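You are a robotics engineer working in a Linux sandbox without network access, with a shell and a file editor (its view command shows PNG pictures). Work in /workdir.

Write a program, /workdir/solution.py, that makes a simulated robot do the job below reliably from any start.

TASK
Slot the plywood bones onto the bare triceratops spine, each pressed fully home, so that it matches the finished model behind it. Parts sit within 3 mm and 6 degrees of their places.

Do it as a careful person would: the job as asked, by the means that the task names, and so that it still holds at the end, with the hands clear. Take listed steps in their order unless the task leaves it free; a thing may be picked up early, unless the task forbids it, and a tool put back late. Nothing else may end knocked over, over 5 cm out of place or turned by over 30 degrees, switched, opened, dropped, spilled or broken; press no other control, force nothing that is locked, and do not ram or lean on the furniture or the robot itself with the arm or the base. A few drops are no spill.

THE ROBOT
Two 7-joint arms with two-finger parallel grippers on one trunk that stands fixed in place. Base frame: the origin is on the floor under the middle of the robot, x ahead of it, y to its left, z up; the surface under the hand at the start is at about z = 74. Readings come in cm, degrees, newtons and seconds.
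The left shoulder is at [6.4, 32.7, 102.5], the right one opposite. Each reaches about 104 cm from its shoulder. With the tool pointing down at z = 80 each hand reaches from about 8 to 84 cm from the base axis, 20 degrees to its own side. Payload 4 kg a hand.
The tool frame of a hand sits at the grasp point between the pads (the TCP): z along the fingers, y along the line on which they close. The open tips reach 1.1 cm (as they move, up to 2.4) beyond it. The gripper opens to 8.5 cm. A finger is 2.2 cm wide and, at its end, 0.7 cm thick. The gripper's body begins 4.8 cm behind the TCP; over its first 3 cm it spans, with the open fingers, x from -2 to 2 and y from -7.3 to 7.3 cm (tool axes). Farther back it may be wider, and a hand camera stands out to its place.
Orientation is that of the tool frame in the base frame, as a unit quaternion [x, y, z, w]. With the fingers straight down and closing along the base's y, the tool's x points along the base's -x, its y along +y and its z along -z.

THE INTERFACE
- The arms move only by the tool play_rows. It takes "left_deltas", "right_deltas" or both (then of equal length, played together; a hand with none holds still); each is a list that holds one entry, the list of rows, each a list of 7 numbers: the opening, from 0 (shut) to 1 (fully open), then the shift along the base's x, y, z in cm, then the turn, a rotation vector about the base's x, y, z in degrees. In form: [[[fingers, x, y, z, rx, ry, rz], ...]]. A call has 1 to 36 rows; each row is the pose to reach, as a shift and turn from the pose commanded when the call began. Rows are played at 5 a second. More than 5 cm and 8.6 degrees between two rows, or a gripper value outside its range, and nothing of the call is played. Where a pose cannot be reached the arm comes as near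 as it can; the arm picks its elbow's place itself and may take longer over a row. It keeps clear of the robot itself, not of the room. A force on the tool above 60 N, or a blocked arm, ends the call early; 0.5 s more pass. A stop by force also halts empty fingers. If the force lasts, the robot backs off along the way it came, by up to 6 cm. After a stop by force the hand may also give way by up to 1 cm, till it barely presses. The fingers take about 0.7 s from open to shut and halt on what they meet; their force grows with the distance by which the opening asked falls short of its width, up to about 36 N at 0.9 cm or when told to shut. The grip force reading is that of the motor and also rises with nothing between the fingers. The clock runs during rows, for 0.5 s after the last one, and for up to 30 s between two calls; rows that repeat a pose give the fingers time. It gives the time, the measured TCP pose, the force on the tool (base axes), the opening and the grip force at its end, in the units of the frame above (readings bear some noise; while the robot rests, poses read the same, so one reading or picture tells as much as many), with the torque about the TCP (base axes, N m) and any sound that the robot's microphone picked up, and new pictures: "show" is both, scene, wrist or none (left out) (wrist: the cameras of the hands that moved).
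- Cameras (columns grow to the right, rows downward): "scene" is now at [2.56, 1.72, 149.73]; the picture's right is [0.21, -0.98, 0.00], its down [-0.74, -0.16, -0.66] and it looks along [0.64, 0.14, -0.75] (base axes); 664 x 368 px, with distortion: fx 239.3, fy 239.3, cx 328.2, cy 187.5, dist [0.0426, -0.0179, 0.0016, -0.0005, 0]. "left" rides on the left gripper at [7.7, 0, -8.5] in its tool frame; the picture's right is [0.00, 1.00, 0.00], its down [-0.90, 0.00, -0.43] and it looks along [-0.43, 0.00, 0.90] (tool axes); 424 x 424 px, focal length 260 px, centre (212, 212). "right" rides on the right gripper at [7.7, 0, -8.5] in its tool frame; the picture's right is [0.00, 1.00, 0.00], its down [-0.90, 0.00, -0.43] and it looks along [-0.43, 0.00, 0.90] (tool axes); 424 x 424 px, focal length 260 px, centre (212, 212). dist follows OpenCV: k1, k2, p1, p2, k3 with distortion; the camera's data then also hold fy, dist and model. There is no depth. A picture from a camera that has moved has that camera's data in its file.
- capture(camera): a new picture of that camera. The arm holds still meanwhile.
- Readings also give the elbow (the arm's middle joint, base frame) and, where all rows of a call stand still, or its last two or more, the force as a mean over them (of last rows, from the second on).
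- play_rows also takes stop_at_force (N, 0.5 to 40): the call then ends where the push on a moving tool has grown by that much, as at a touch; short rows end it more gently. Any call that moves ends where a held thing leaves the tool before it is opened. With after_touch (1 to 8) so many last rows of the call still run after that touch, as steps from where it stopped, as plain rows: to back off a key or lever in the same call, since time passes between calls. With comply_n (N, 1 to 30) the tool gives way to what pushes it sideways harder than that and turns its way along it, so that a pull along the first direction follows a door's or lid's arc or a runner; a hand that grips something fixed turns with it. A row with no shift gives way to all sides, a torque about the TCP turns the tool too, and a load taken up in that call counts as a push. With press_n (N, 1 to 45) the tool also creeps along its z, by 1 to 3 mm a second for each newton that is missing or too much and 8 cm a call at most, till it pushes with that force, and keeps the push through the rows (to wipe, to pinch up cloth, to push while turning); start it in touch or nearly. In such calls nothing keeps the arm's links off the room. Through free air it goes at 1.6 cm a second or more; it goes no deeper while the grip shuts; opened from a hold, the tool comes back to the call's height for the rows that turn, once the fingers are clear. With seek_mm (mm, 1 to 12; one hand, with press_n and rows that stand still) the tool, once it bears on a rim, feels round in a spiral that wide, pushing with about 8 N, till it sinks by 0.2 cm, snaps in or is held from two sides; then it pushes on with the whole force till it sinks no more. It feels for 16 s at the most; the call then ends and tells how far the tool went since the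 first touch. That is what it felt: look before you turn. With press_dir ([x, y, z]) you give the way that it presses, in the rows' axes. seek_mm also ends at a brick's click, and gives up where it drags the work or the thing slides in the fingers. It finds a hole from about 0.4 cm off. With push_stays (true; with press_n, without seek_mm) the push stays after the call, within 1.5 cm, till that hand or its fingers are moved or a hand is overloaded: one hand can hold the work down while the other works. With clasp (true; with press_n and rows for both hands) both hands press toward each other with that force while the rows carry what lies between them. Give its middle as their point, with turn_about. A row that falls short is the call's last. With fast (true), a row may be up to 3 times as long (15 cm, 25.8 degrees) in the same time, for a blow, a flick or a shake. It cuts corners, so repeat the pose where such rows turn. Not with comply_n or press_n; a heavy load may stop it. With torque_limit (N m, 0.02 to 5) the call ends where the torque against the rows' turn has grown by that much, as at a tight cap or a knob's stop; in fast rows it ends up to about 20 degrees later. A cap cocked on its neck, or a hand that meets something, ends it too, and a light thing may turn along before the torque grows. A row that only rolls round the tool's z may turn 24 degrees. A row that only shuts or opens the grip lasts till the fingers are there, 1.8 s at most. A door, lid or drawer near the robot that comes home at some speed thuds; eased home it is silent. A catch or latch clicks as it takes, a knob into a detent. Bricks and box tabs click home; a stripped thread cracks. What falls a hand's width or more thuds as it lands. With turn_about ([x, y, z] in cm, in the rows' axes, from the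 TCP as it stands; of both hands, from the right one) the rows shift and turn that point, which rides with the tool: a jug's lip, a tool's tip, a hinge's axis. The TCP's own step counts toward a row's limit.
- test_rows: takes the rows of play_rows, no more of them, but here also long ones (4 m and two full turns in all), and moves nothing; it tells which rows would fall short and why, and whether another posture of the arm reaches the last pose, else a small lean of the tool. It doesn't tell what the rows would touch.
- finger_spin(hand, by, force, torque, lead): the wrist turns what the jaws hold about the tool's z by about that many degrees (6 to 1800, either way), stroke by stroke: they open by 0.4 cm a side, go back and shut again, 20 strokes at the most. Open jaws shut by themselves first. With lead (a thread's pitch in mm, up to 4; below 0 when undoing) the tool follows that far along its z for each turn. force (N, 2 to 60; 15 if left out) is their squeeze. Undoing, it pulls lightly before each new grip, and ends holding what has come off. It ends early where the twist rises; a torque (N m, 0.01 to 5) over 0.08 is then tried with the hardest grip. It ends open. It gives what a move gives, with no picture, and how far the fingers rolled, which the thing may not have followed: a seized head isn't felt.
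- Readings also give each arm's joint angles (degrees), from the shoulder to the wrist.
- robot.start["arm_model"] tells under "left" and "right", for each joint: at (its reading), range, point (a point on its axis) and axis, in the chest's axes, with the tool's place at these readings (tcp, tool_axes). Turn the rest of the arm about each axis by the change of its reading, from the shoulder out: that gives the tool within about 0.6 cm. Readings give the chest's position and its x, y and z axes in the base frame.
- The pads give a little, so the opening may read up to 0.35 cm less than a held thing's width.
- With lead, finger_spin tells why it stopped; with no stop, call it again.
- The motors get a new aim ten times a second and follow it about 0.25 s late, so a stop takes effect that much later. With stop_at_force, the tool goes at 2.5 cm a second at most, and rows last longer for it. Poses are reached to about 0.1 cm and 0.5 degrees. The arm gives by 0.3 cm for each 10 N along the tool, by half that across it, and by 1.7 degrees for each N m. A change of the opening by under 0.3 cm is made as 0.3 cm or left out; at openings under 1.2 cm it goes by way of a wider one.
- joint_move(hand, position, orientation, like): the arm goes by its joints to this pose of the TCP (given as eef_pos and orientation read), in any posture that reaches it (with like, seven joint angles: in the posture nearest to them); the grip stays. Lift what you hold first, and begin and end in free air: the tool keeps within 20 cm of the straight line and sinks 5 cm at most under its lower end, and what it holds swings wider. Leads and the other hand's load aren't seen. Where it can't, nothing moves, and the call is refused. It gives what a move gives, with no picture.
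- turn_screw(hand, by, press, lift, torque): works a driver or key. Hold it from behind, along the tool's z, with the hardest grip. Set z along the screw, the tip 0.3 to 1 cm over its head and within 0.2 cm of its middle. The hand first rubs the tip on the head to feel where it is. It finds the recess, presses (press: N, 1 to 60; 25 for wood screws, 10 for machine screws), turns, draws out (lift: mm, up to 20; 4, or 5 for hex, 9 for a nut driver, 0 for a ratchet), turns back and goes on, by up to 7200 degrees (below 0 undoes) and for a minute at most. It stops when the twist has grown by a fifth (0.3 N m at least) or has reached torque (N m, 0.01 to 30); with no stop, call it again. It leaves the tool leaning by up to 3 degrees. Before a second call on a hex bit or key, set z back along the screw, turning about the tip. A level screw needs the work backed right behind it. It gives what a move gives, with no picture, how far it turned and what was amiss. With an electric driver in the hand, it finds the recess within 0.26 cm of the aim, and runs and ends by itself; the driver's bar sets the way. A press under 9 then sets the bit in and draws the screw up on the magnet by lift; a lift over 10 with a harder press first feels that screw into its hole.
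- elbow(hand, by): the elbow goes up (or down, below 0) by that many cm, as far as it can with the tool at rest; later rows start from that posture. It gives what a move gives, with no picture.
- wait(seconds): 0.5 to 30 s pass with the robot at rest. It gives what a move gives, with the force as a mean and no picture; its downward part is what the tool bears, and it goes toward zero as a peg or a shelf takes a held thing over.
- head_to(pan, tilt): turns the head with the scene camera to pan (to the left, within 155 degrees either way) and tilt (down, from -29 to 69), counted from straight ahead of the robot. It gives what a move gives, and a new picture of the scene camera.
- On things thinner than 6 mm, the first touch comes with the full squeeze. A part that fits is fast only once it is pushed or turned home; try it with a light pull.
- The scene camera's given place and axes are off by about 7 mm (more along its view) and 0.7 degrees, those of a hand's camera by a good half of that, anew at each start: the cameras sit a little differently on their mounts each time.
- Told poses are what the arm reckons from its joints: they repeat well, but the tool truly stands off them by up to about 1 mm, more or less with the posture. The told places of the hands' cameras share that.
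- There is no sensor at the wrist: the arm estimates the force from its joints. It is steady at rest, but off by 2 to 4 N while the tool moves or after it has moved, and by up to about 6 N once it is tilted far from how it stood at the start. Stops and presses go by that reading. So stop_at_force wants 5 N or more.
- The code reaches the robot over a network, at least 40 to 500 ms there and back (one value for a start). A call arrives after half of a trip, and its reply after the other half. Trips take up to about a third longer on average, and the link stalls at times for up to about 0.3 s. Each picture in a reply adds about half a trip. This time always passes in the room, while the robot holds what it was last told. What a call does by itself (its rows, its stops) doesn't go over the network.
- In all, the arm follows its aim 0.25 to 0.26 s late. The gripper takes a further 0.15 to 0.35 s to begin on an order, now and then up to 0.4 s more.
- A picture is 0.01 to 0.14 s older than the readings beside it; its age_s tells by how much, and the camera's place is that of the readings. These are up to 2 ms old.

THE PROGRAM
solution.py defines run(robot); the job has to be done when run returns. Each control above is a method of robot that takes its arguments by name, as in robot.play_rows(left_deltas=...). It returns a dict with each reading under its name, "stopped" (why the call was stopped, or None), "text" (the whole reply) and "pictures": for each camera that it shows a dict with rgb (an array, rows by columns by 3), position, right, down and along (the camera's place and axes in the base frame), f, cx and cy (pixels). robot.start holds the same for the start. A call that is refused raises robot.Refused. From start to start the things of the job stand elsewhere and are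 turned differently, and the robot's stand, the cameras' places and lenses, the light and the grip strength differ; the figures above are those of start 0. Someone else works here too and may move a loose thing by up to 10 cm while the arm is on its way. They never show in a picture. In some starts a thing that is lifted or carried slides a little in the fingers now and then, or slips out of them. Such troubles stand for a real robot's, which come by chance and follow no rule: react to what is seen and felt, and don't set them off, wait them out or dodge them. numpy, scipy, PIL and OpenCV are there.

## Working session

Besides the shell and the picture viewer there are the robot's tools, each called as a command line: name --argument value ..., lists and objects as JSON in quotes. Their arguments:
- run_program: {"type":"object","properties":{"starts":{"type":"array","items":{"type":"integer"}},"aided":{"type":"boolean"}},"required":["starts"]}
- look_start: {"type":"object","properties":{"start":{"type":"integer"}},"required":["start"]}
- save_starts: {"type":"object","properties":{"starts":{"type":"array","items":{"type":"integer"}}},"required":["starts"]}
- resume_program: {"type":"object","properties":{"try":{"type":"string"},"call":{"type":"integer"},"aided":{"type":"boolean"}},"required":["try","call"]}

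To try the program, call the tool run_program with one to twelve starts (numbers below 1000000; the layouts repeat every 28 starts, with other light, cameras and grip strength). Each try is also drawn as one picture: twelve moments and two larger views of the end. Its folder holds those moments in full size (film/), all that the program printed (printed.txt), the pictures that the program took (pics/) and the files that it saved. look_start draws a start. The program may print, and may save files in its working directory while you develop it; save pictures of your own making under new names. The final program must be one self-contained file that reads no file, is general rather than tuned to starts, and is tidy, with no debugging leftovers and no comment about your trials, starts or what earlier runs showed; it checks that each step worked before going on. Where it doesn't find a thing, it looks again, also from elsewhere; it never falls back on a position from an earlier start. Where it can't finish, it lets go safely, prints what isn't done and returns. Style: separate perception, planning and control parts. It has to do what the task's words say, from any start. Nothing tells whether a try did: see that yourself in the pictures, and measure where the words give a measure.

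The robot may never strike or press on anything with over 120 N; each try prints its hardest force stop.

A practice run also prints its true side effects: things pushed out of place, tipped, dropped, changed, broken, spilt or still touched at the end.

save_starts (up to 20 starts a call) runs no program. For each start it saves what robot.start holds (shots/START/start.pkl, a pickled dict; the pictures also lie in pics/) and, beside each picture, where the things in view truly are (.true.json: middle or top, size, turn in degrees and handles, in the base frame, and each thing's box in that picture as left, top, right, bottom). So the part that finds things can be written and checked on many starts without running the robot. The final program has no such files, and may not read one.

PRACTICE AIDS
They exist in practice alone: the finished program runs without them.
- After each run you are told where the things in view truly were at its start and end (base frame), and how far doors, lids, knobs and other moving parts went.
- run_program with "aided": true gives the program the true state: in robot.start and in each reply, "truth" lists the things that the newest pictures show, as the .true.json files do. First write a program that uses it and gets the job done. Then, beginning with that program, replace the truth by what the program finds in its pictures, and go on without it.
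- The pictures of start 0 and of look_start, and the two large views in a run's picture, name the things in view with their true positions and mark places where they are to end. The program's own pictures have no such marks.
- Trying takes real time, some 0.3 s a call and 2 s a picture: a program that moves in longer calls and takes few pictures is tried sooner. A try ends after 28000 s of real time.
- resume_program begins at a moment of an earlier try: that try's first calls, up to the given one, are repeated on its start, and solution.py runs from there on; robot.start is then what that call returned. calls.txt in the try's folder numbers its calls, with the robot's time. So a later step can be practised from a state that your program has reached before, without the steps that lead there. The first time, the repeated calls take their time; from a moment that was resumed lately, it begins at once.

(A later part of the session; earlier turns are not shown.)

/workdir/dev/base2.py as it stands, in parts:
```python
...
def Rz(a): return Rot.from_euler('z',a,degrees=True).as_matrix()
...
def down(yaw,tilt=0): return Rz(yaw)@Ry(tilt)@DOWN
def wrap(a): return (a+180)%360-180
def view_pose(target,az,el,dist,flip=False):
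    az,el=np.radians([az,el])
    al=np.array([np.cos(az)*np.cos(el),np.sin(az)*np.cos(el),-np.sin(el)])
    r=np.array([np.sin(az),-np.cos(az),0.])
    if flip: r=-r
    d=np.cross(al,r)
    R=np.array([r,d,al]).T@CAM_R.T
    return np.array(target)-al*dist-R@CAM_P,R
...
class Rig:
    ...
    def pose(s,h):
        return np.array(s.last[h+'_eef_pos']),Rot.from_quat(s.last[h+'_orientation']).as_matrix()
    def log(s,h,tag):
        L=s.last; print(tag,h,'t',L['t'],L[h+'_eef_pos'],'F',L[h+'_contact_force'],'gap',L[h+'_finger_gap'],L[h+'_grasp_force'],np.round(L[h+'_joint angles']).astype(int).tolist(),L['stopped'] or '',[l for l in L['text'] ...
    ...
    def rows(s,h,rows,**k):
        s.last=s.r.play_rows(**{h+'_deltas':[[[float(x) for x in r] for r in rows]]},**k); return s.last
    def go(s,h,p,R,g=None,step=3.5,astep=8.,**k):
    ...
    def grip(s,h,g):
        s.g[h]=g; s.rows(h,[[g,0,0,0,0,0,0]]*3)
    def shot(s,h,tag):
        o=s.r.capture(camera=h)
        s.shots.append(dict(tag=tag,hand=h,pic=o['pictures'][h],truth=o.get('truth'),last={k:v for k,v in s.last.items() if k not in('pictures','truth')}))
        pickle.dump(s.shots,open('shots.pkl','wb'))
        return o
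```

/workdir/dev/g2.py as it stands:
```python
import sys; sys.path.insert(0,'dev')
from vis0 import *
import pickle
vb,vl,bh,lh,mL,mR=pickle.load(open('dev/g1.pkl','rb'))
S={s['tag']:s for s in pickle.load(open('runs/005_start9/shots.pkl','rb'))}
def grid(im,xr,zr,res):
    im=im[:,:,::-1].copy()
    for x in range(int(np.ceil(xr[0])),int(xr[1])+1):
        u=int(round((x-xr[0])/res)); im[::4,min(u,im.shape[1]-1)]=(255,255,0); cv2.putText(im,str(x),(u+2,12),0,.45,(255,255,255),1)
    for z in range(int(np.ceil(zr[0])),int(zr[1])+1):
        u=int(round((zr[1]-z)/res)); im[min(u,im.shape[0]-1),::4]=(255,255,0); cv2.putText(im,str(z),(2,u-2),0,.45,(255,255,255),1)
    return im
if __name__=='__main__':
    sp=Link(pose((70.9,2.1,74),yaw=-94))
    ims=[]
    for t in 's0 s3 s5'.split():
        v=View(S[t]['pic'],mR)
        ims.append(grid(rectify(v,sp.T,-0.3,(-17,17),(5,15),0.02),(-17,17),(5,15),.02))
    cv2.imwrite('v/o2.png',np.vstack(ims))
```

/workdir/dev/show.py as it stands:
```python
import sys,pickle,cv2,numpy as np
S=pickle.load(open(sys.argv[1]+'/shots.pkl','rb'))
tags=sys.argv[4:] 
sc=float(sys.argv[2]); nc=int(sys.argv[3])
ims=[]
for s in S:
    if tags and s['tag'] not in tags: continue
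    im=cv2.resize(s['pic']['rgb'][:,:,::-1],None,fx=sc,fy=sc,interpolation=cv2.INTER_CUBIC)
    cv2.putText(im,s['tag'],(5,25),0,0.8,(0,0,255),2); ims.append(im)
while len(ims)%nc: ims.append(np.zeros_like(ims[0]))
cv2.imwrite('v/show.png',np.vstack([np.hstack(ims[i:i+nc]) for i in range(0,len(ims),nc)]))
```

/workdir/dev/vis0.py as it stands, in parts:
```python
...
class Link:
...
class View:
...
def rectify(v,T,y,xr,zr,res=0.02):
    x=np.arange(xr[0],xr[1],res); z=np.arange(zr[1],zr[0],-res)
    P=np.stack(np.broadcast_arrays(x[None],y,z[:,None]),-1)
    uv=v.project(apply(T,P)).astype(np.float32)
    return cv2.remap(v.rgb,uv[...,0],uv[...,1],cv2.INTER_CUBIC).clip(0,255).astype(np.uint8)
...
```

```bash
cd /workdir; cut -c1-260 runs/006_start12/printed.txt | head -75; python3 dev/show.py runs/006_start12 1.1 4 "brown hip bone face" "yellow shoulder bone face" "middle rib face" "long rib face" "short rib face" "orange frill face" "brown hip bone own" "long rib own" "middle rib hover" "orange frill hover" "orange frill in" "short rib in" "short rib held" "orange frill own" "yellow shoulder bone hover" "short rib after"
```

```text
start left t 0.0 [48.83, 23.81, 107.12] F [0.0, 0.0, 0.0] gap 8.52 0.1 [-18, 24, -45, 79, 16, 84, 153]  []
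start right t 0.0 [43.22, -15.65, 108.29] F [0.0, 0.0, 0.0] gap 8.52 0.0 [-4, 18, -41, 83, 12, 84, 144]  []
{'stopped': None, 'text': 'left hand would fall short: row 2 (row 2: joint 4, 6 at its end (1 is at the shoulder); short by 39.3 cm and 0.0 degrees; no clear posture reaches the last pose from here)', 'left hand would fall short': 'row 2 (row 2: joint 4, 6 at 
home left t 7.0 [42.03, 30.01, 105.02] F [1.7, -0.9, 0.0] gap 8.52 0.0 [-6, 9, -13, 97, 2, 75, -7]  []
home right t 13.7 [41.96, -29.97, 105.03] F [1.0, -1.1, -0.9] gap 8.52 0.0 [-3, 8, -9, 97, 1, 75, -6]  []
at brown hip bone left t 19.4 [53.22, 35.63, 80.96] F [-0.1, 0.2, 0.3] gap 2.04 0.0 [-15, 40, -18, 99, 18, 43, 56]  []
grip left t 21.5 [53.22, 35.63, 80.96] F [-0.1, 0.2, 0.4] gap 0.6 29.9 [-15, 40, -18, 99, 18, 43, 56]  []
lift left t 23.4 [53.24, 35.78, 82.89] F [0.0, 0.3, -0.3] gap 0.6 29.7 [-16, 39, -19, 98, 17, 46, 57]  []
show left t 28.5 [41.99, 7.94, 102.95] F [-0.2, 0.9, -0.5] gap 0.6 29.5 [23, 20, -17, 86, 6, 75, -40]  []
obs right t 32.3 [42.02, -3.12, 105.73] F [-1.1, 0.0, 0.5] gap 8.52 0.1 [1, 16, -10, 111, -60, 61, -66]  []
hover left t 39.6 [55.68, 6.75, 92.75] F [-0.7, -0.2, 0.2] gap 0.6 29.9 [16, 42, -23, 71, 16, 71, 6]  []
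aim [55.74  6.74 89.7 ]
 down left t 41.5 [55.71, 6.76, 92.47] F [0.0, -0.4, 0.3] gap 0.6 29.1 [16, 42, -23, 71, 16, 70, 6]  []
 down left t 43.0 [55.69, 6.75, 92.17] F [0.4, 0.1, 1.0] gap 0.6 29.6 [16, 42, -23, 71, 16, 70, 6]  []
 down left t 44.4 [55.68, 6.74, 91.87] F [0.0, 0.8, 0.1] gap 0.6 29.5 [16, 42, -23, 71, 16, 69, 6]  []
 down left t 45.9 [55.69, 6.78, 91.55] F [0.0, 0.6, 0.5] gap 0.6 29.8 [16, 43, -23, 72, 16, 69, 6]  []
 down left t 47.3 [55.71, 6.75, 91.21] F [0.8, 0.1, 0.7] gap 0.6 29.2 [16, 43, -23, 72, 16, 68, 6]  []
 down left t 48.8 [55.72, 6.72, 90.91] F [0.6, 0.1, 0.4] gap 0.6 29.4 [16, 43, -23, 72, 16, 68, 6]  []
 down left t 50.3 [55.73, 6.79, 90.7] F [0.1, -1.5, -0.1] gap 0.6 29.5 [16, 43, -23, 72, 16, 68, 6]  []
 down left t 51.8 [55.76, 6.74, 90.38] F [2.3, -2.2, 0.5] gap 0.6 29.3 [16, 43, -23, 73, 16, 67, 6]  []
 down left t 53.2 [55.74, 6.74, 90.16] F [2.7, -2.3, 1.0] gap 0.6 28.9 [16, 43, -23, 73, 16, 66, 6]  []
 down left t 54.6 [55.75, 6.73, 89.88] F [3.6, -2.8, 1.7] gap 0.6 29.3 [16, 43, -23, 74, 17, 66, 6]  []
 down left t 56.1 [55.77, 6.71, 89.87] F [0.2, -0.6, 7.5] gap 0.6 29.4 [16, 44, -23, 73, 17, 66, 6]  []
 down left t 57.5 [55.75, 6.72, 89.86] F [0.4, -1.2, 11.5] gap 0.6 29.0 [16, 43, -23, 74, 17, 66, 6]  []
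 down left t 59.0 [55.77, 6.71, 89.85] F [-2.0, -0.5, 16.4] gap 0.6 29.2 [16, 44, -23, 73, 17, 66, 6]  []
 down left t 60.4 [55.76, 6.71, 89.85] F [-1.8, 0.2, 20.7] gap 0.6 29.6 [16, 43, -23, 74, 17, 66, 5]  []
open left t 63.4 [55.74, 6.74, 89.87] F [0.2, -0.5, 0.2] gap 1.47 0.1 [16, 43, -22, 74, 17, 66, 5]  []
[('dinosaur spine', [51.2, 2.2, 80.8], -135.0, 0), ('brown hip bone', [55.7, 6.7, 86.3], -135.0, 0)]
at yellow shoulder bone left t 71.1 [49.28, 34.06, 80.95] F [0.7, 0.5, 0.8] gap 2.07 0.1 [-18, 38, -24, 107, 22, 40, 49]  []
grip left t 73.0 [49.29, 34.08, 80.99] F [-0.2, -0.2, 0.6] gap 0.6 29.8 [-18, 38, -24, 107, 22, 40, 49]  []
lift left t 74.9 [49.2, 34.13, 82.92] F [1.2, -0.6, -0.2] gap 0.6 29.3 [-19, 36, -25, 106, 21, 43, 50]  []
show left t 80.8 [41.97, 7.95, 102.99] F [0.2, 1.2, 0.9] gap 0.6 29.7 [18, 20, -23, 86, 8, 75, -42]  []
hover left t 89.3 [47.98, -0.99, 92.24] F [1.1, -0.3, 0.6] gap 0.6 29.5 [22, 41, -30, 76, 20, 69, -9]  []
aim [47.82 -1.18 89.27]
 down left t 91.3 [47.99, -1.02, 91.93] F [0.5, -0.2, 1.1] gap 0.6 29.5 [22, 41, -30, 76, 20, 68, -10]  []
 down left t 92.8 [47.98, -1.04, 91.7] F [0.9, -0.3, 1.1] gap 0.6 29.8 [22, 41, -30, 76, 21, 68, -10]  []
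 down left t 94.3 [47.99, -1.04, 91.42] F [1.3, -1.0, 1.0] gap 0.6 29.4 [22, 42, -30, 77, 21, 68, -10]  []
 down left t 95.8 [48.01, -1.05, 91.07] F [1.2, -0.8, 1.3] gap 0.6 29.2 [22, 42, -30, 77, 21, 67, -10]  []
 down left t 97.3 [48.01, -1.04, 90.77] F [0.7, -0.6, 1.6] gap 0.6 29.1 [22, 42, -30, 77, 21, 67, -10]  []
 down left t 98.8 [48.0, -1.02, 90.52] F [1.4, -0.2, 0.7] gap 0.6 29.4 [22, 42, -30, 77, 21, 66, -10]  []
 down left t 100.2 [48.0, -1.02, 90.51] F [0.2, 0.9, 5.8] gap 0.6 30.1 [23, 42, -30, 77, 21, 66, -10]  []
 down left t 101.6 [47.99, -1.03, 90.51] F [-0.9, 1.9, 10.7] gap 0.6 29.8 [23, 42, -30, 77, 21, 66, -10]  []
 down left t 103.1 [47.98, -1.04, 90.51] F [-1.9, 2.9, 15.5] gap 0.6 29.3 [23, 42, -30, 78, 21, 66, -10]  []
 down left t 104.5 [47.97, -1.06, 90.5] F [-3.0, 3.8, 20.4] gap 0.6 29.0 [23, 42, -30, 78, 21, 66, -10]  []
 down left t 105.9 [47.96, -1.09, 90.46] F [-3.4, 3.4, 24.8] gap 0.6 29.6 [23, 42, -30, 78, 21, 66, -10]  []
 down left t 107.3 [48.01, -1.14, 90.37] F [-3.1, 3.3, 27.2] gap 0.6 29.2 [23, 42, -30, 78, 21, 66, -10]  []
 down left t 108.8 [48.04, -1.19, 90.15] F [-1.8, 2.9, 28.4] gap 0.6 29.7 [23, 42, -30, 78, 21, 65, -10]  []
 down left t 110.2 [48.03, -1.2, 90.06] F [-3.2, 4.2, 32.5] gap 0.6 29.5 [23, 42, -29, 78, 21, 65, -10]  []
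open left t 113.0 [48.13, -1.21, 89.96] F [1.0, -0.3, -0.5] gap 1.47 0.0 [23, 42, -29, 78, 21, 65, -10]  []
[('dinosaur spine', [51.2, 2.2, 80.8], -135.0, 0), ('yellow shoulder bone', [47.6, -1.4, 86.3], -135.0, 28)]
at middle rib left t 122.3 [45.94, 42.34, 82.41] F [-0.3, -0.4, 1.5] gap 2.07 0.1 [-34, 35, -29, 110, 25, 41, 57]  []
grip left t 124.4 [45.93, 42.33, 82.44] F [-1.0, 0.1, 0.9] gap 0.6 29.9 [-34, 35, -29, 110, 25, 41, 58]  []
lift left t 126.3 [45.92, 42.32, 84.59] F [0.9, -0.4, -0.1] gap 0.6 29.1 [-35, 33, -30, 109, 24, 44, 58]  []
show left t 132.8 [42.0, 8.11, 103.07] F [-0.9, -0.1, 0.4] gap 0.6 29.5 [31, 19, -4, 87, 1, 74, -36]  []
hover left t 141.7 [53.68, 4.84, 92.89] F [0.1, -1.0, -0.7] gap 0.6 29.7 [24, 39, -11, 73, 8, 68, 10]  []
aim [53.76  4.76 89.88]
 down left t 143.7 [53.69, 4.84, 92.55] F [0.3, -1.3, -0.7] gap 0.6 29.2 [24, 39, -11, 73, 8, 68, 9]  []
 down left t 145.2 [53.69, 4.8, 92.28] F [0.2, -0.4, -0.6] gap 0.6 29.2 [24, 39, -11, 74, 8, 68, 9]  []
 down left t 146.6 [53.71, 4.8, 91.94] F [0.5, -1.7, -0.2] gap 0.6 29.4 [24, 40, -11, 74, 8, 67, 9]  []
 down left t 148.1 [53.74, 4.78, 91.65] F [0.5, -0.8, 0.0] gap 0.6 29.1 [24, 40, -11, 74, 8, 67, 9]  []
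 down left t 149.6 [53.72, 4.78, 91.4] F [0.4, -0.6, 0.6] gap 0.6 29.7 [24, 40, -11, 74, 8, 66, 9]  []
 down left t 151.0 [53.72, 4.78, 91.06] F [-0.1, -0.6, -0.6] gap 0.6 29.3 [24, 40, -11, 75, 8, 66, 9]  []
 down left t 152.4 [53.7, 4.81, 90.78] F [0.2, -1.3, 0.7] gap 0.6 29.6 [24, 40, -11, 75, 8, 65, 9]  []
 down left t 153.8 [53.7, 4.82, 90.46] F [0.3, -0.3, 0.0] gap 0.6 29.7 [24, 40, -11, 75, 8, 65, 9]  []
 down left t 155.2 [53.68, 4.8, 90.23] F [-0.7, 0.3, 1.8] gap 0.6 29.7 [24, 41, -11, 75, 8, 65, 9]  []
 down left t 156.7 [53.7, 4.78, 90.22] F [-1.4, 0.8, 5.5] gap 0.6 29.2 [24, 41, -11, 76, 8, 64, 9]  []
 down left t 158.2 [53.7, 4.77, 90.21] F [-2.8, 1.8, 10.4] gap 0.6 29.1 [24, 41, -11, 75, 8, 64, 9]  []
 down left t 159.6 [53.69, 4.78, 90.2] F [-3.5, 1.5, 14.7] gap 0.6 29.2 [24, 41, -11, 76, 8, 64, 9]  []
 down left t 161.1 [53.71, 4.79, 90.12] F [-4.4, 3.6, 18.3] gap 0.6 29.9 [24, 41, -11, 76, 8, 64, 9]  ['heard: snap']
 down left t 162.5 [53.7, 4.8, 90.11] F [-5.3, 3.3, 22.4] gap 0.6 29.4 [24, 41, -11, 76, 8, 64, 9]  []
open left t 165.3 [53.7, 4.8, 90.11] F [-0.1, 0.9, 0.5] gap 1.47 0.0 [24, 40, -11, 76, 8, 64, 9]  []
[('dinosaur spine', [51.2, 2.2, 80.8], -135.0, 0), ('middle rib', [53.7, 4.8, 85.4], -135.0, 0)]
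at long rib left t 174.0 [49.68, 44.6, 84.15] F [0.3, -0.4, 1.3] gap 2.01 0.0 [-23, 34, -12, 102, 9, 44, 74]  []
grip left t 176.0 [49.67, 44.6, 84.15] F [-0.1, -0.6, 1.3] gap 0.6 29.7 [-23, 34, -12, 102, 9, 44, 74]  []
lift left t 178.0 [49.68, 44.61, 86.14] F [-0.4, -0.5, -0.4] gap 0.6 29.0 [-23, 32, -12, 100, 9, 48, 75]  []
```

View /workdir/v/show.png

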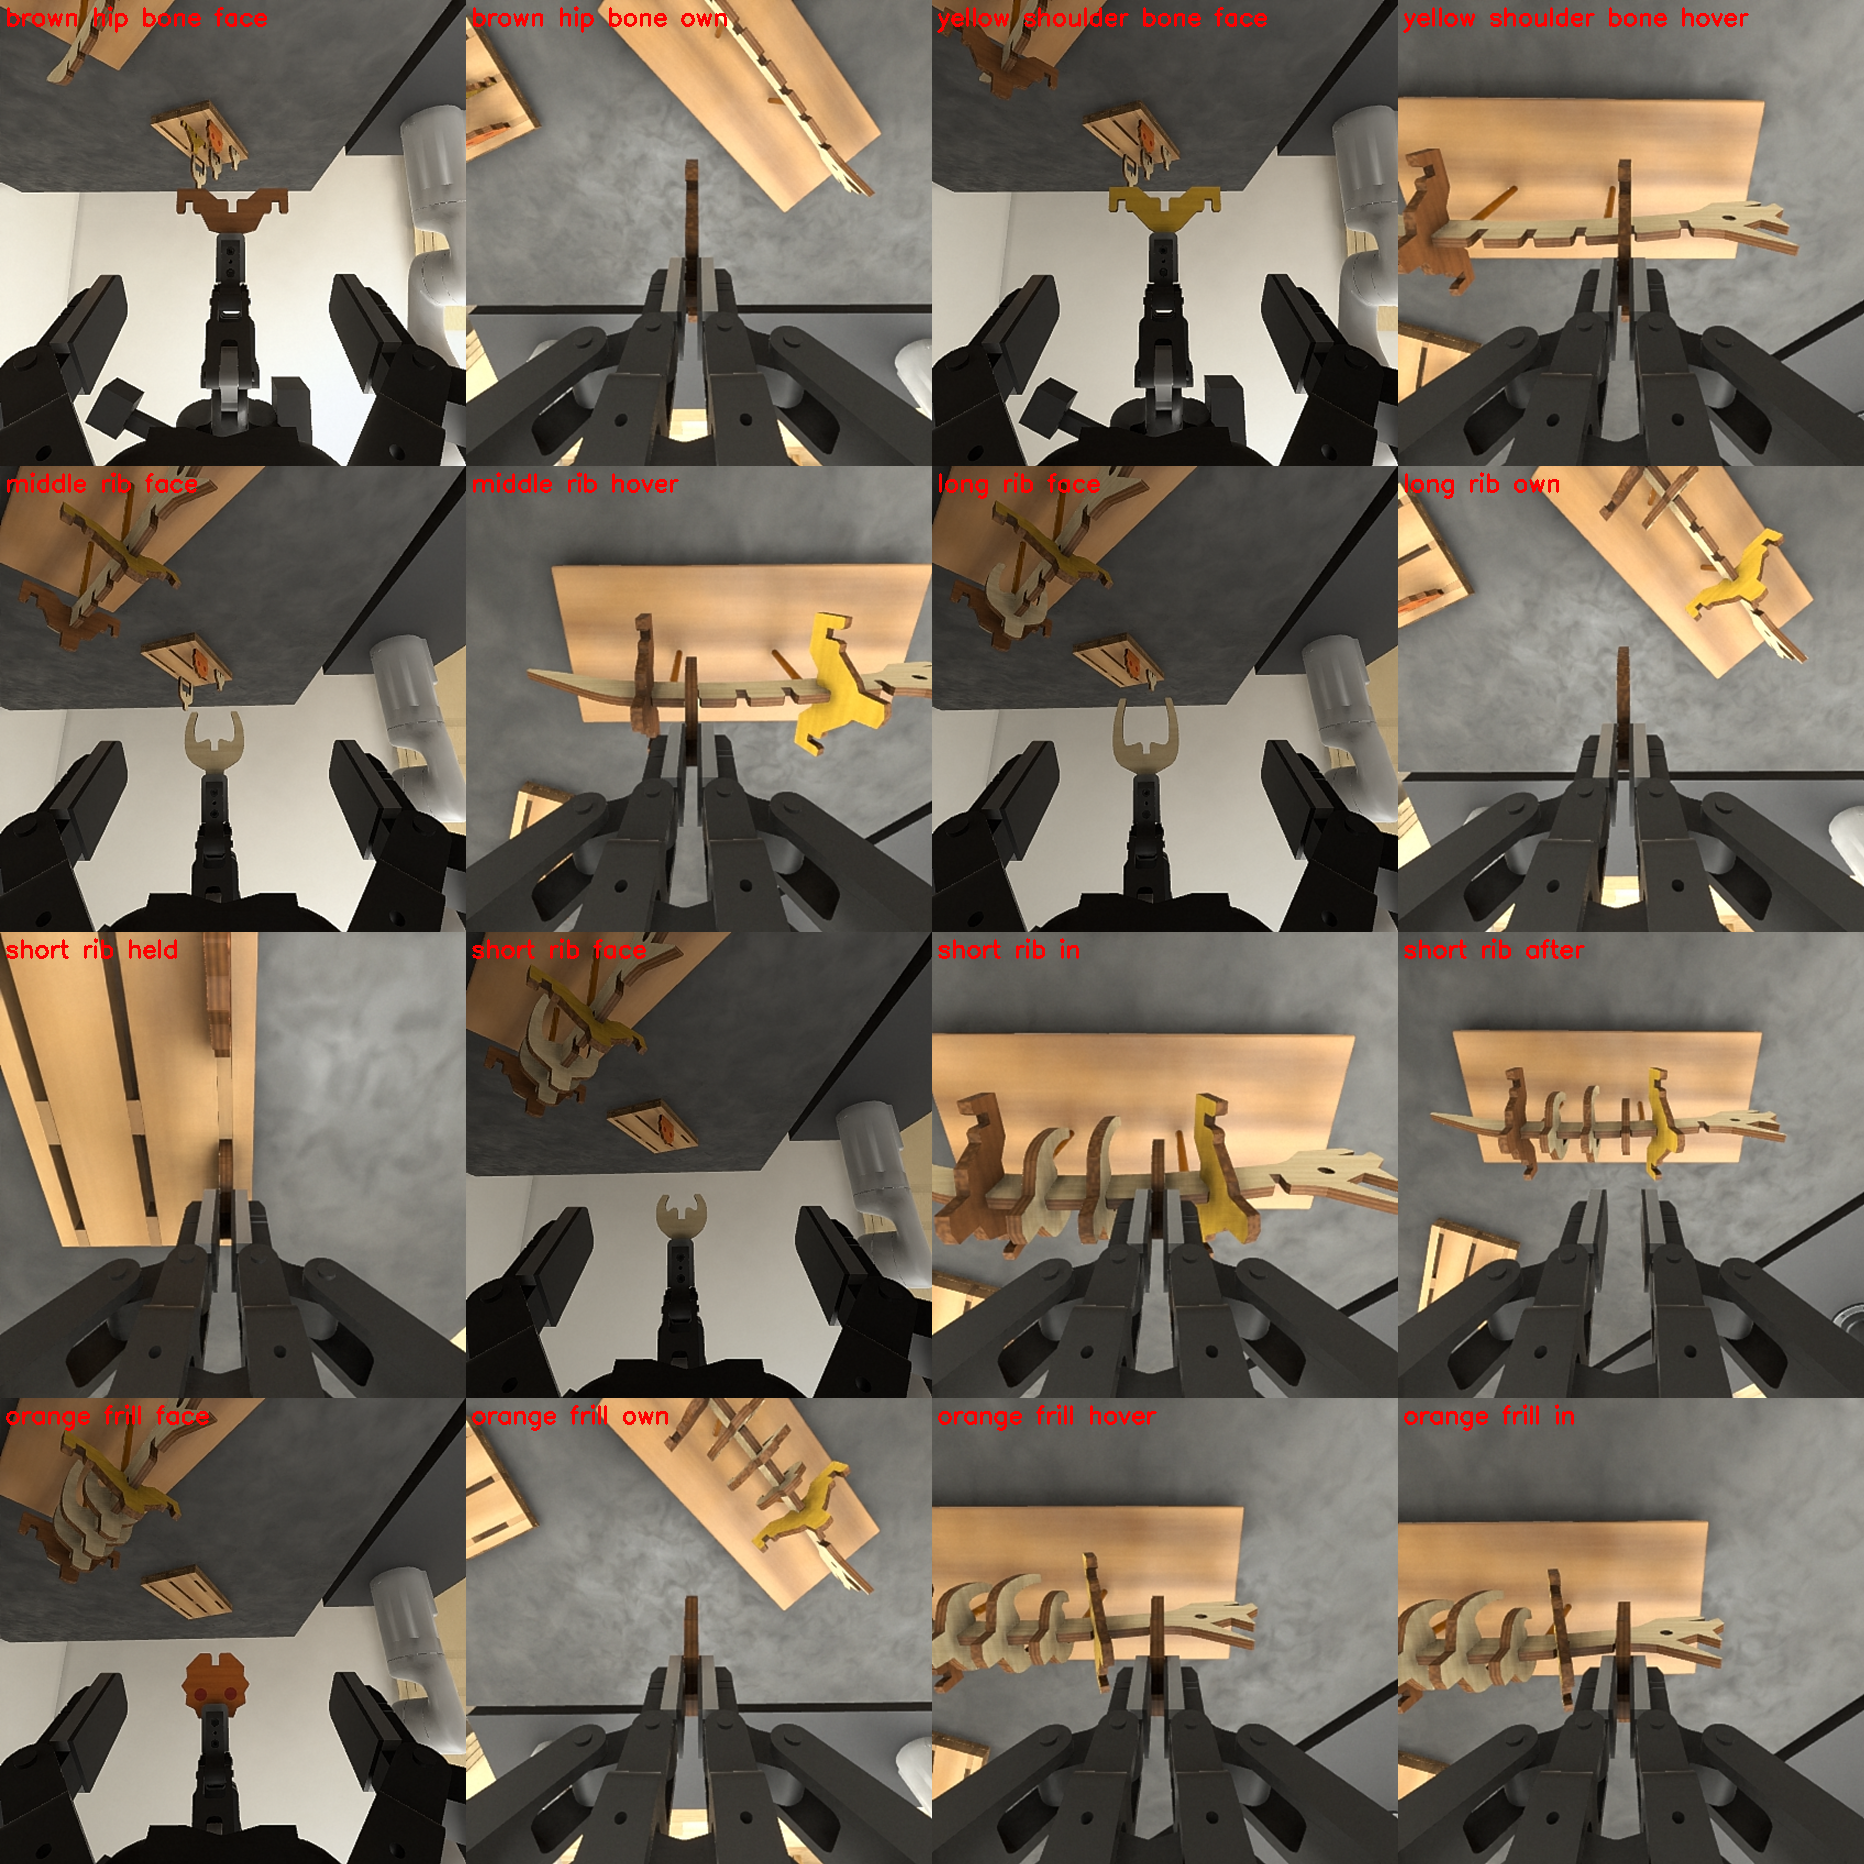

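```bash
cd /workdir; cat > dev/g6.py <<'E'
import sys; sys.path.insert(0,'dev')
from g2 import *
S6={s['tag']:s for s in pickle.load(open('runs/006_start12/shots.pkl','rb'))}
I=Link(np.eye(4))
ims=[]
for n,h in [('brown hip bone',5.3),('yellow shoulder bone',5.3),('middle rib',6.9),('long rib',8.5),('short rib',5.5),('orange frill',6.1)]:
    s=S6[n+' face']; v=View(s['pic'],I); p=np.array(s['last']['left_eef_pos'])
    v.rgb=np.clip((v.rgb/255)**0.6*255,0,255)
    T=pose(p-[0,0,0.9+h])
    ims.append(grid(rectify(v,T,-0.3,(-5.5,5.5),(-1,9),0.018),(-5.5,5.5),(-1,9),.018))
cv2.imwrite('v/o2.png',np.vstack([np.hstack(ims[:3]),np.hstack(ims[3:])]))
E
python3 dev/g6.py; sed -n 2p runs/006_start12/printed.txt >/dev/null; grep "would fall" runs/006_start12/printed.txt; grep -B1 -A1 snap runs/006_start12/printed.txt
```

```text
{'stopped': None, 'text': 'left hand would fall short: row 2 (row 2: joint 4, 6 at its end (1 is at the shoulder); short by 39.3 cm and 0.0 degrees; no clear posture reaches the last pose from here)', 'left hand would fall short': 'row 2 (row 2: joint 4, 6 at its end (1 is at the shoulder); short by 39.3 cm and 0.0 degrees; no clear posture reaches the last pose from here)', 'truth': [{'name': 'dinosaur spine', 'centre': [51.2, 2.2, 80.8], 'size': [31.1, 14.0, 13.6], 'yaw': -135.0, 'tilt': 0, 'foot_top_z': [74.0, 87.6]}, {'name': 'middle rib', 'centre': [45.9, 42.3, 78.1], 'size': [0.6, 5.3, 6.9], 'yaw': -158.0, 'tilt': 0, 'foot_top_z': [74.7, 81.6]}, {'name': 'long rib', 'centre': [49.7, 44.6, 78.9], 'size': [0.6, 5.9, 8.5], 'yaw': -158.0, 'tilt': 0, 'foot_top_z': [74.7, 83.2]}, {'name': 'short rib', 'centre': [41.8, 40.6, 77.4], 'size': [0.6, 4.5, 5.5], 'yaw': -158.0, 'tilt': 0, 'foot_top_z': [74.7, 80.2]}, {'name': 'brown hip bone', 'centre': [53.2,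 35.7, 77.3], 'size': [0.6, 9.0, 5.3], 'yaw': -158.0, 'tilt': 0, 'foot_top_z': [74.7, 80.0]}, {'name': 'green hind leg', 'centre': [63.9, -25.4, 79.6], 'size': [4.8, 0.6, 9.8], 'yaw': -78.0, 'tilt': 0, 'foot_top_z': [74.7, 84.5]}, {'name': 'green hind leg', 'centre': [65.6, -33.2, 79.6], 'size': [4.8, 0.6, 9.8], 'yaw': -78.0, 'tilt': 0, 'foot_top_z': [74.7, 84.5]}, {'name': 'yellow shoulder bone', 'centre': [49.2, 34.1, 77.3], 'size': [0.6, 9.0, 5.3], 'yaw': -158.0, 'tilt': 0, 'foot_top_z': [74.7, 80.0]}, {'name': 'blue foreleg', 'centre': [59.0, -26.5, 79.3], 'size': [4.6, 0.6, 9.2], 'yaw': -78.0, 'tilt': 0, 'foot_top_z': [74.7, 83.9]}, {'name': 'blue foreleg', 'centre': [60.7, -34.3, 79.3], 'size': [4.6, 0.6, 9.2], 'yaw': -78.0, 'tilt': 0, 'foot_top_z': [74.7, 83.9]}, {'name': 'orange frill', 'centre': [45.3, 32.0, 77.7], 'size': [0.6, 6.0, 6.1], 'yaw': -158.0, 'tilt': 0, 'foot_top_z': [74.7, 80.8]}, {'name': 'bone holder', 'centre': [47.7, 37.8, 74.9], 'size': [19.0, 11.6, 1.8], 'yaw': -68.0, 'tilt': 0, 'foot_top_z': [74.0, 75.8]}, {'name': 'leg holder', 'centre': [62.3, -29.8, 74.9], 'size': [16.0, 7.8, 1.8], 'yaw': -78.0, 'tilt': 0, 'foot_top_z': [74.0, 75.8]}], 'pictures': {}}
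 down left t 159.6 [53.69, 4.78, 90.2] F [-3.5, 1.5, 14.7] gap 0.6 29.2 [24, 41, -11, 76, 8, 64, 9]  []
 down left t 161.1 [53.71, 4.79, 90.12] F [-4.4, 3.6, 18.3] gap 0.6 29.9 [24, 41, -11, 76, 8, 64, 9]  ['heard: snap']
 down left t 162.5 [53.7, 4.8, 90.11] F [-5.3, 3.3, 22.4] gap 0.6 29.4 [24, 41, -11, 76, 8, 64, 9]  []
--
 down left t 211.4 [51.8, 2.79, 89.97] F [-4.2, 1.9, 10.8] gap 0.6 29.3 [23, 42, -19, 76, 14, 65, 2]  []
 down left t 212.8 [51.77, 2.78, 89.85] F [-6.1, 3.2, 14.2] gap 0.6 29.6 [23, 42, -19, 76, 14, 65, 2]  ['heard: snap']
 down left t 214.2 [51.77, 2.78, 89.84] F [-7.3, 4.0, 19.0] gap 0.6 29.5 [23, 42, -19, 76, 14, 65, 2]  []
--
 down left t 262.9 [49.8, 0.77, 89.56] F [-0.2, 1.2, 12.0] gap 0.6 29.3 [35, 39, -2, 79, 1, 62, 8]  []
 down left t 264.3 [49.83, 0.77, 89.45] F [-2.0, 2.2, 16.1] gap 0.6 29.3 [35, 39, -2, 79, 1, 62, 8]  ['heard: snap']
 down left t 265.8 [49.82, 0.77, 89.45] F [-2.1, 3.0, 20.5] gap 0.6 29.8 [35, 39, -2, 79, 1, 62, 8]  []
```

View /workdir/v/o2.png

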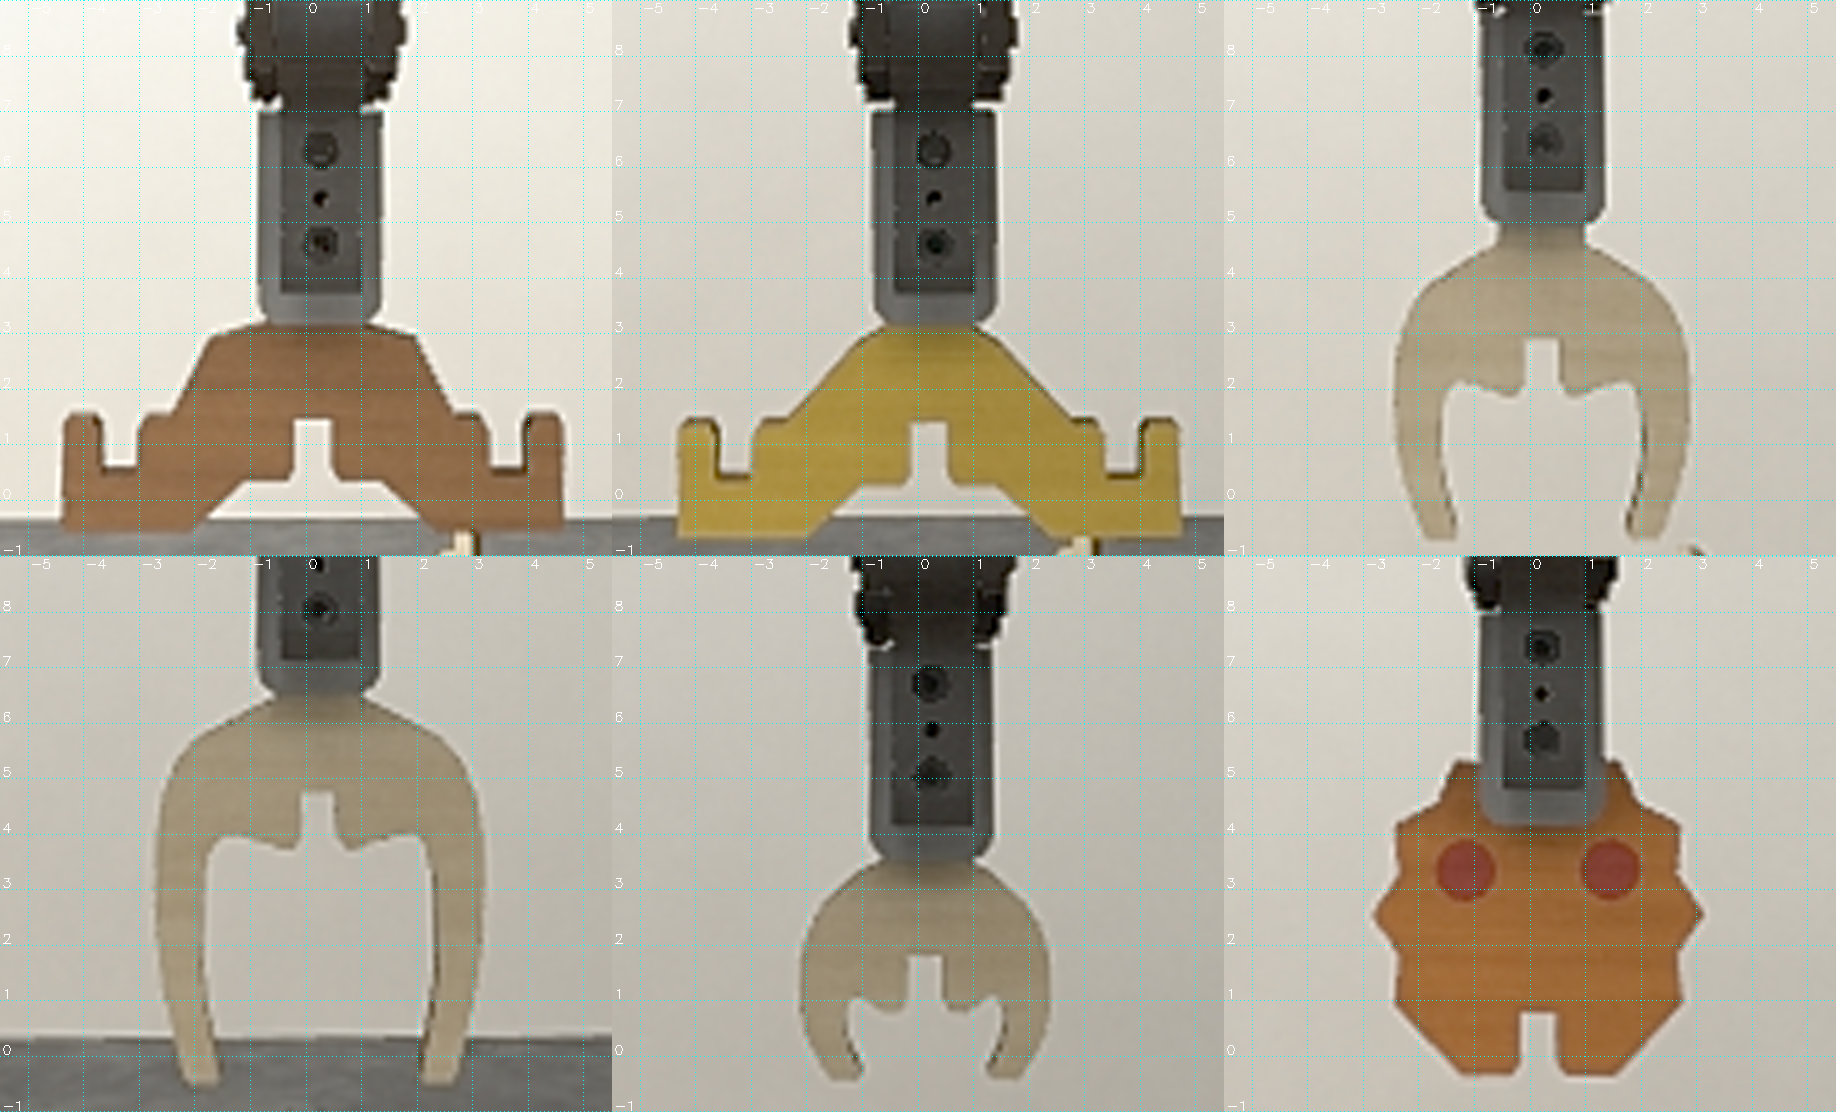

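```bash
cd /workdir; cat > dev/ex4.py <<'E'
def run(robot):
    g=Rig(robot)
    T={}
    for t in robot.start['truth']: T.setdefault(t['name'],[]).append(t)
    h='left'
    g.go('right',[42,-30,105],down(0))
    g.go(h,[50,10,100],down(-45),0)
    aim=np.array([55,3,95.]); R=down(-45)
    def rd(tag):
        p,Rm=g.pose(h); print(tag,p-aim,Rot.from_matrix(Rm@R.T).as_rotvec(degrees=True),g.last[h+'_contact_force'],g.last['t'])
    p0,_=g.pose(h); print(p0)
    g.go(h,aim,R); rd('go')
    for i in range(4): g.last=robot.wait(seconds=0.5); rd('wait')
    for d in [(0.05,0,0)]*4+[(-0.05,0,0)]*4+[(0,0.05,0)]*4+[(0,-0.05,0)]*4+[(0,0,-1),(0,0,1),(0,0,3),(0,0,-3),(3,0,0),(-3,0,0),(0,3,0),(0,-3,0),(0,-3,0),(0,3,0)]:
        aim=aim+d; g.rows(h,[[0,*d,0,0,0]]); rd(str(d))
        if np.abs(d).max()>.5: g.rows(h,[[0,0,0,0,0,0,0]]*2); rd('  still')
    g.rows(h,[[0,0,0,0,0,0,8*i] for i in range(1,12)]); R=Rz(88)@R; rd('turn')
    for i in range(3): g.last=robot.wait(seconds=0.5); rd('wait')
    g.rows(h,[[0,0,0,0,0,0,-8*i] for i in range(1,12)]); R=Rz(-88)@R; rd('turn')
    for i in range(3): g.last=robot.wait(seconds=0.5); rd('wait')
    g.go(h,[42,30,105],down(0),1)
    SHOW=np.array([42,-8,106.])
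    h='right'; first=True
    for name in ('blue foreleg','green hind leg'):
        t=T[name][0]; p=np.r_[t['centre'][:2],t['foot_top_z'][1]+0.9]; a=t['yaw']
        if abs(wrap(a))>90: a+=180
        R=down(a)
        g.go(h,np.r_[p[:2],94],R,0.24); g.go(h,p+[0,0,3],R); g.go(h,p,R,step=1); g.log(h,'at '+name)
        g.grip(h,0); g.shot(h,name+' held')
        g.go(h,p+[0,0,2],R,step=.7); g.go(h,np.r_[p[:2],103],R)
        g.go(h,SHOW,down(0)); g.log(h,'show')
        g.go('left',*view_pose(SHOW+[0,0,-5],-90,12,21,True))
        g.shot('left',name+' face'); g.shot(h,name+' own')
        if first:
            g.go('left',*view_pose(SHOW+[0,0,4],-90,5,30,True)); g.shot('left','gripper a')
            g.go(h,SHOW,down(90)); g.shot('left','gripper b'); g.go(h,SHOW,down(0)); first=False
        g.go(h,np.r_[p[:2],103],R); g.go(h,p+[0,0,3],R); g.go(h,p,R,step=.5); g.log(h,'back'); g.grip(h,.24); g.go(h,np.r_[p[:2],103],R)
    g.go('left',*view_pose(SHOW+[0,0,4],-90,5,30,True))
    g.go(h,SHOW,down(90)); g.shot('left','gripper c'); g.grip(h,1); g.shot('left','gripper d')
E
cat dev/base2.py dev/ex4.py > solution.py
```

```text
(no output)
```

run_program --starts '[12]' --aided true

```text
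start 12: the program ran to its end; ended at 156 s after 96 calls; force stops 0; side effects: none; picture: runs/007_start12/film.png
truly, at the start (base frame, cm): dinosaur spine middle [51.2, 2.2, 80.8], turned -135.0 degrees; middle rib middle [45.9, 42.3, 78.1], turned -158.0 degrees; long rib middle [49.7, 44.6, 78.9], turned -158.0 degrees; short rib middle [41.8, 40.6, 77.4], turned -158.0 degrees; brown hip bone middle [53.2, 35.7, 77.3], turned -158.0 degrees; green hind leg middle [63.9, -25.4, 79.6], turned -78.0 degrees; green hind leg middle [65.6, -33.2, 79.6], turned -78.0 degrees; yellow shoulder bone middle [49.2, 34.1, 77.3], turned -158.0 degrees; blue foreleg middle [59.0, -26.5, 79.3], turned -78.0 degrees; blue foreleg middle [60.7, -34.3, 79.3], turned -78.0 degrees; orange frill middle [45.3, 32.0, 77.7], turned -158.0 degrees; bone holder middle [47.7, 37.8, 74.9], turned -68.0 degrees; leg holder middle [62.3, -29.8, 74.9], turned -78.0 degrees
truly, at the end (base frame, cm): dinosaur spine middle [51.2, 2.2, 80.8], turned -135.0 degrees; middle rib middle [45.9, 42.3, 78.1], turned -158.0 degrees; long rib middle [49.7, 44.6, 78.9], turned -158.0 degrees; short rib middle [41.8, 40.6, 77.4], turned -158.0 degrees; brown hip bone middle [53.2, 35.7, 77.3], turned -158.0 degrees; green hind leg middle [63.9, -25.4, 79.6], turned -78.0 degrees; green hind leg middle [65.7, -33.2, 79.6], turned -78.0 degrees; yellow shoulder bone middle [49.2, 34.1, 77.3], turned -158.0 degrees; blue foreleg middle [59.1, -26.5, 79.3], turned -78.0 degrees; blue foreleg middle [60.8, -34.3, 79.3], turned -78.0 degrees; orange frill middle [45.3, 32.0, 77.7], turned -158.0 degrees; leg holder middle [62.4, -29.8, 74.9], turned -78.0 degrees
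1, 1.2, -0.2] 37.2
(0, 0, 1) [ 0.01 -0.02  0.12] [ 0.06 -0.15 -0.03] [1.5, 0.8, 0.0] 38.3
  still [ 0.   -0.03  0.04] [ 0.06 -0.15 -0.03] [1.3, 0.7, -0.1] 39.6
(0, 0, 3) [ 0.02 -0.06  0.02] [ 0.06 -0.15 -0.03] [1.7, -0.9, -1.0] 40.6
  still [ 0.02 -0.04  0.02] [ 0.06 -0.15 -0.03] [1.6, -0.8, -0.5] 41.8
(0, 0, -3) [0.   0.03 0.13] [ 0.06 -0.15 -0.03] [-0.1, 1.5, 0.0] 43.0
  still [-0.01  0.01  0.11] [ 0.06 -0.15 -0.03] [-0.1, 1.5, 0.2] 44.3
(3, 0, 0) [-0.05 -0.04  0.01] [ 0.11 -0.04 -0.03] [-0.1, 0.1, 0.7] 45.3
  still [-0.06 -0.02  0.04] [ 0.06 -0.15 -0.03] [0.0, -0.1, 1.2] 46.6
(-3, 0, 0) [-0.05  0.    0.08] [ 0.08 -0.41 -0.03] [0.3, 0.0, -0.5] 47.6
  still [-0.02 -0.01  0.05] [ 0.06 -0.15 -0.03] [0.5, -0.5, -0.4] 48.9
(0, 3, 0) [ 0.01 -0.03  0.12] [ 0.02 -0.26 -0.03] [0.5, 0.0, -0.6] 50.1
  still [ 0.   -0.07  0.08] [ 0.06 -0.15 -0.03] [0.5, -0.1, -0.8] 51.3
(0, -3, 0) [0.04 0.04 0.04] [ 0.17 -0.19 -0.03] [0.7, -1.1, -1.4] 52.4
  still [0.02 0.03 0.06] [ 0.06 -0.15 -0.03] [1.0, -1.1, -0.5] 53.6
(0, -3, 0) [-0.03 -0.02  0.04] [ 0.17 -0.19  0.08] [0.2, 1.1, 0.0] 54.6
  still [-0.03 -0.02  0.04] [ 0.06 -0.15 -0.03] [1.0, 1.4, -0.3] 55.8
(0, 3, 0) [-0.06 -0.07  0.07] [-0.09 -0.21 -0.03] [-0.1, -0.3, 0.3] 56.9
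  still [-0.04 -0.06  0.02] [ 0.06 -0.15 -0.03] [0.0, -0.7, 0.6] 58.2
turn [-0.04  0.    0.06] [-0.17 -0.19 -0.08] [-0.3, -0.1, 1.2] 61.2
wait [-0.02  0.01  0.06] [-0.11 -0.04 -0.29] [-0.3, -0.1, 1.2] 62.5
wait [-0.02  0.01  0.07] [-0.06 -0.15 -0.29] [-0.3, -0.2, 1.2] 63.9
wait [-0.02  0.01  0.07] [-0.06 -0.15 -0.29] [-0.4, -0.1, 1.2] 65.2
turn [ 0.   -0.03  0.06] [ 0.06 -0.15 -0.28] [1.7, 0.8, 0.3] 68.3
wait [ 0.   -0.03  0.05] [-0.04 -0.11 -0.28] [1.6, 0.9, 0.3] 69.7
wait [ 0.   -0.03  0.05] [-0.04 -0.11 -0.28] [1.6, 0.9, 0.3] 71.0
wait [ 0.   -0.03  0.05] [-0.04 -0.11 -0.28] [1.7, 0.9, 0.3] 72.4
at blue foreleg right t 81.4 [58.97, -26.54, 84.81] F [-0.2, -0.3, 0.2] gap 2.04 0.1 [11, 41, 7, 84, -5, 55, -80]  []
show right t 90.3 [41.97, -8.03, 106.0] F [0.9, -0.6, 0.3] gap 0.6 29.1 [25, 19, -14, 82, 4, 80, -39]  []
back right t 112.0 [59.4, -26.38, 86.34] F [-0.1, 0.2, 22.6] gap 0.63 30.2 [11, 40, 7, 83, -5, 56, -81]  []
at green hind leg right t 121.4 [63.88, -25.32, 85.34] F [0.2, -0.9, 0.9] gap 2.01 0.0 [12, 47, 8, 72, -6, 61, -82]  []
show right t 130.9 [42.02, -8.01, 106.07] F [0.8, -0.7, 0.1] gap 0.6 30.1 [25, 19, -13, 82, 4, 80, -38]  []
back right t 140.7 [63.94, -25.34, 85.44] F [0.5, -0.7, 2.1] gap 0.6 29.2 [11, 47, 8, 72, -7, 62, -81]  []
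```

```bash
cd /workdir; head -28 runs/007_start12/printed.txt; cat > dev/g7.py <<'E'
import sys; sys.path.insert(0,'dev')
from g2 import *
S6={s['tag']:s for s in pickle.load(open('runs/007_start12/shots.pkl','rb'))}
I=Link(np.eye(4))
ims=[]
for n,h in [('blue foreleg',9.2),('green hind leg',9.8)]:
    s=S6[n+' face']; v=View(s['pic'],I); p=np.array(s['last']['right_eef_pos'])
    v.rgb=np.clip((v.rgb/255)**0.6*255,0,255)
    T=pose(p-[0,0,0.9+h])
    ims.append(grid(rectify(v,T,0.3,(-3,3),(-1,10),0.01),(-3,3),(-1,10),.01)[:1100,:600])
a=np.hstack(ims+[ims[0]*0])
ims=[]
for n in 'abc':
    s=S6['gripper '+n]; v=View(s['pic'],I); p=np.array(s['last']['right_eef_pos'])
    v.rgb=np.clip((v.rgb/255)**0.5*255,0,255)
    ims.append(grid(rectify(v,pose(p),1.0,(-12,12),(-4,22),0.04),(-12,12),(-4,22),.04)[:650,:600])
cv2.imwrite('v/o2.png',np.vstack([a,np.hstack(ims)]))
E
python3 dev/g7.py
```

```text
[50.03 10.02 99.96]
go [-0.02  0.    0.04] [ 0.21 -0.09 -0.03] [0.0, -0.4, 0.9] 12.7
wait [ 0.   -0.03  0.06] [ 0.06 -0.15 -0.03] [-0.7, -0.6, 0.6] 14.1
wait [ 0.   -0.03  0.05] [ 0.06 -0.15 -0.03] [-0.7, -0.5, 0.6] 15.4
wait [ 0.   -0.02  0.05] [ 0.06 -0.15 -0.03] [-0.7, -0.6, 0.6] 16.8
wait [ 0.   -0.02  0.05] [ 0.06 -0.15 -0.03] [-0.6, -0.5, 0.5] 18.1
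(0.05, 0, 0) [-0.05 -0.02  0.05] [ 0.06 -0.15 -0.03] [-0.6, -0.6, 0.5] 19.1
(0.05, 0, 0) [0.   0.   0.02] [ 0.06 -0.15 -0.03] [-0.2, -0.7, 0.1] 20.2
(0.05, 0, 0) [-0.05 -0.01  0.03] [ 0.06 -0.15 -0.03] [-0.3, -0.7, 0.0] 21.3
(0.05, 0, 0) [-0.01  0.    0.05] [ 0.06 -0.15 -0.03] [-0.2, -0.3, 0.3] 22.3
(-0.05, 0, 0) [ 0.04 -0.01  0.06] [ 0.06 -0.15 -0.03] [-0.2, -0.3, 0.4] 23.4
(-0.05, 0, 0) [ 0.   -0.01  0.09] [ 0.06 -0.15 -0.03] [0.1, -0.7, -0.2] 24.4
(-0.05, 0, 0) [ 0.05 -0.01  0.07] [ 0.06 -0.15 -0.03] [0.2, -0.7, -0.2] 25.4
(-0.05, 0, 0) [-0.01 -0.02  0.06] [ 0.06 -0.15 -0.03] [0.4, -0.5, -0.5] 26.4
(0, 0.05, 0) [-0.01 -0.07  0.05] [ 0.06 -0.15 -0.03] [0.5, -0.5, -0.5] 27.4
(0, 0.05, 0) [-0.02  0.    0.06] [ 0.06 -0.15 -0.03] [0.3, -0.3, -0.6] 28.5
(0, 0.05, 0) [-0.02 -0.06  0.05] [ 0.06 -0.15 -0.03] [0.3, -0.3, -0.6] 29.5
(0, 0.05, 0) [-0.03 -0.01  0.07] [ 0.06 -0.15 -0.03] [0.8, 0.0, -0.5] 30.6
(0, -0.05, 0) [-0.03  0.03  0.06] [ 0.06 -0.15 -0.03] [0.7, 0.0, -0.4] 31.6
(0, -0.05, 0) [-0.01 -0.04  0.07] [ 0.06 -0.15 -0.03] [0.0, 0.9, -0.5] 32.6
(0, -0.05, 0) [-0.01  0.02  0.07] [ 0.06 -0.15 -0.03] [-0.1, 0.8, -0.5] 33.6
(0, -0.05, 0) [-0.02 -0.03  0.07] [ 0.06 -0.15 -0.03] [0.2, 0.8, -0.6] 34.7
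(0, 0, -1) [-0.03 -0.03  0.08] [ 0.06 -0.15 -0.03] [0.2, 1.2, -0.2] 35.8
  still [-0.04 -0.04  0.08] [ 0.06 -0.15 -0.03] [0.1, 1.2, -0.2] 37.2
(0, 0, 1) [ 0.01 -0.02  0.12] [ 0.06 -0.15 -0.03] [1.5, 0.8, 0.0] 38.3
  still [ 0.   -0.03  0.04] [ 0.06 -0.15 -0.03] [1.3, 0.7, -0.1] 39.6
(0, 0, 3) [ 0.02 -0.06  0.02] [ 0.06 -0.15 -0.03] [1.7, -0.9, -1.0] 40.6
  still [ 0.02 -0.04  0.02] [ 0.06 -0.15 -0.03] [1.6, -0.8, -0.5] 41.8
```

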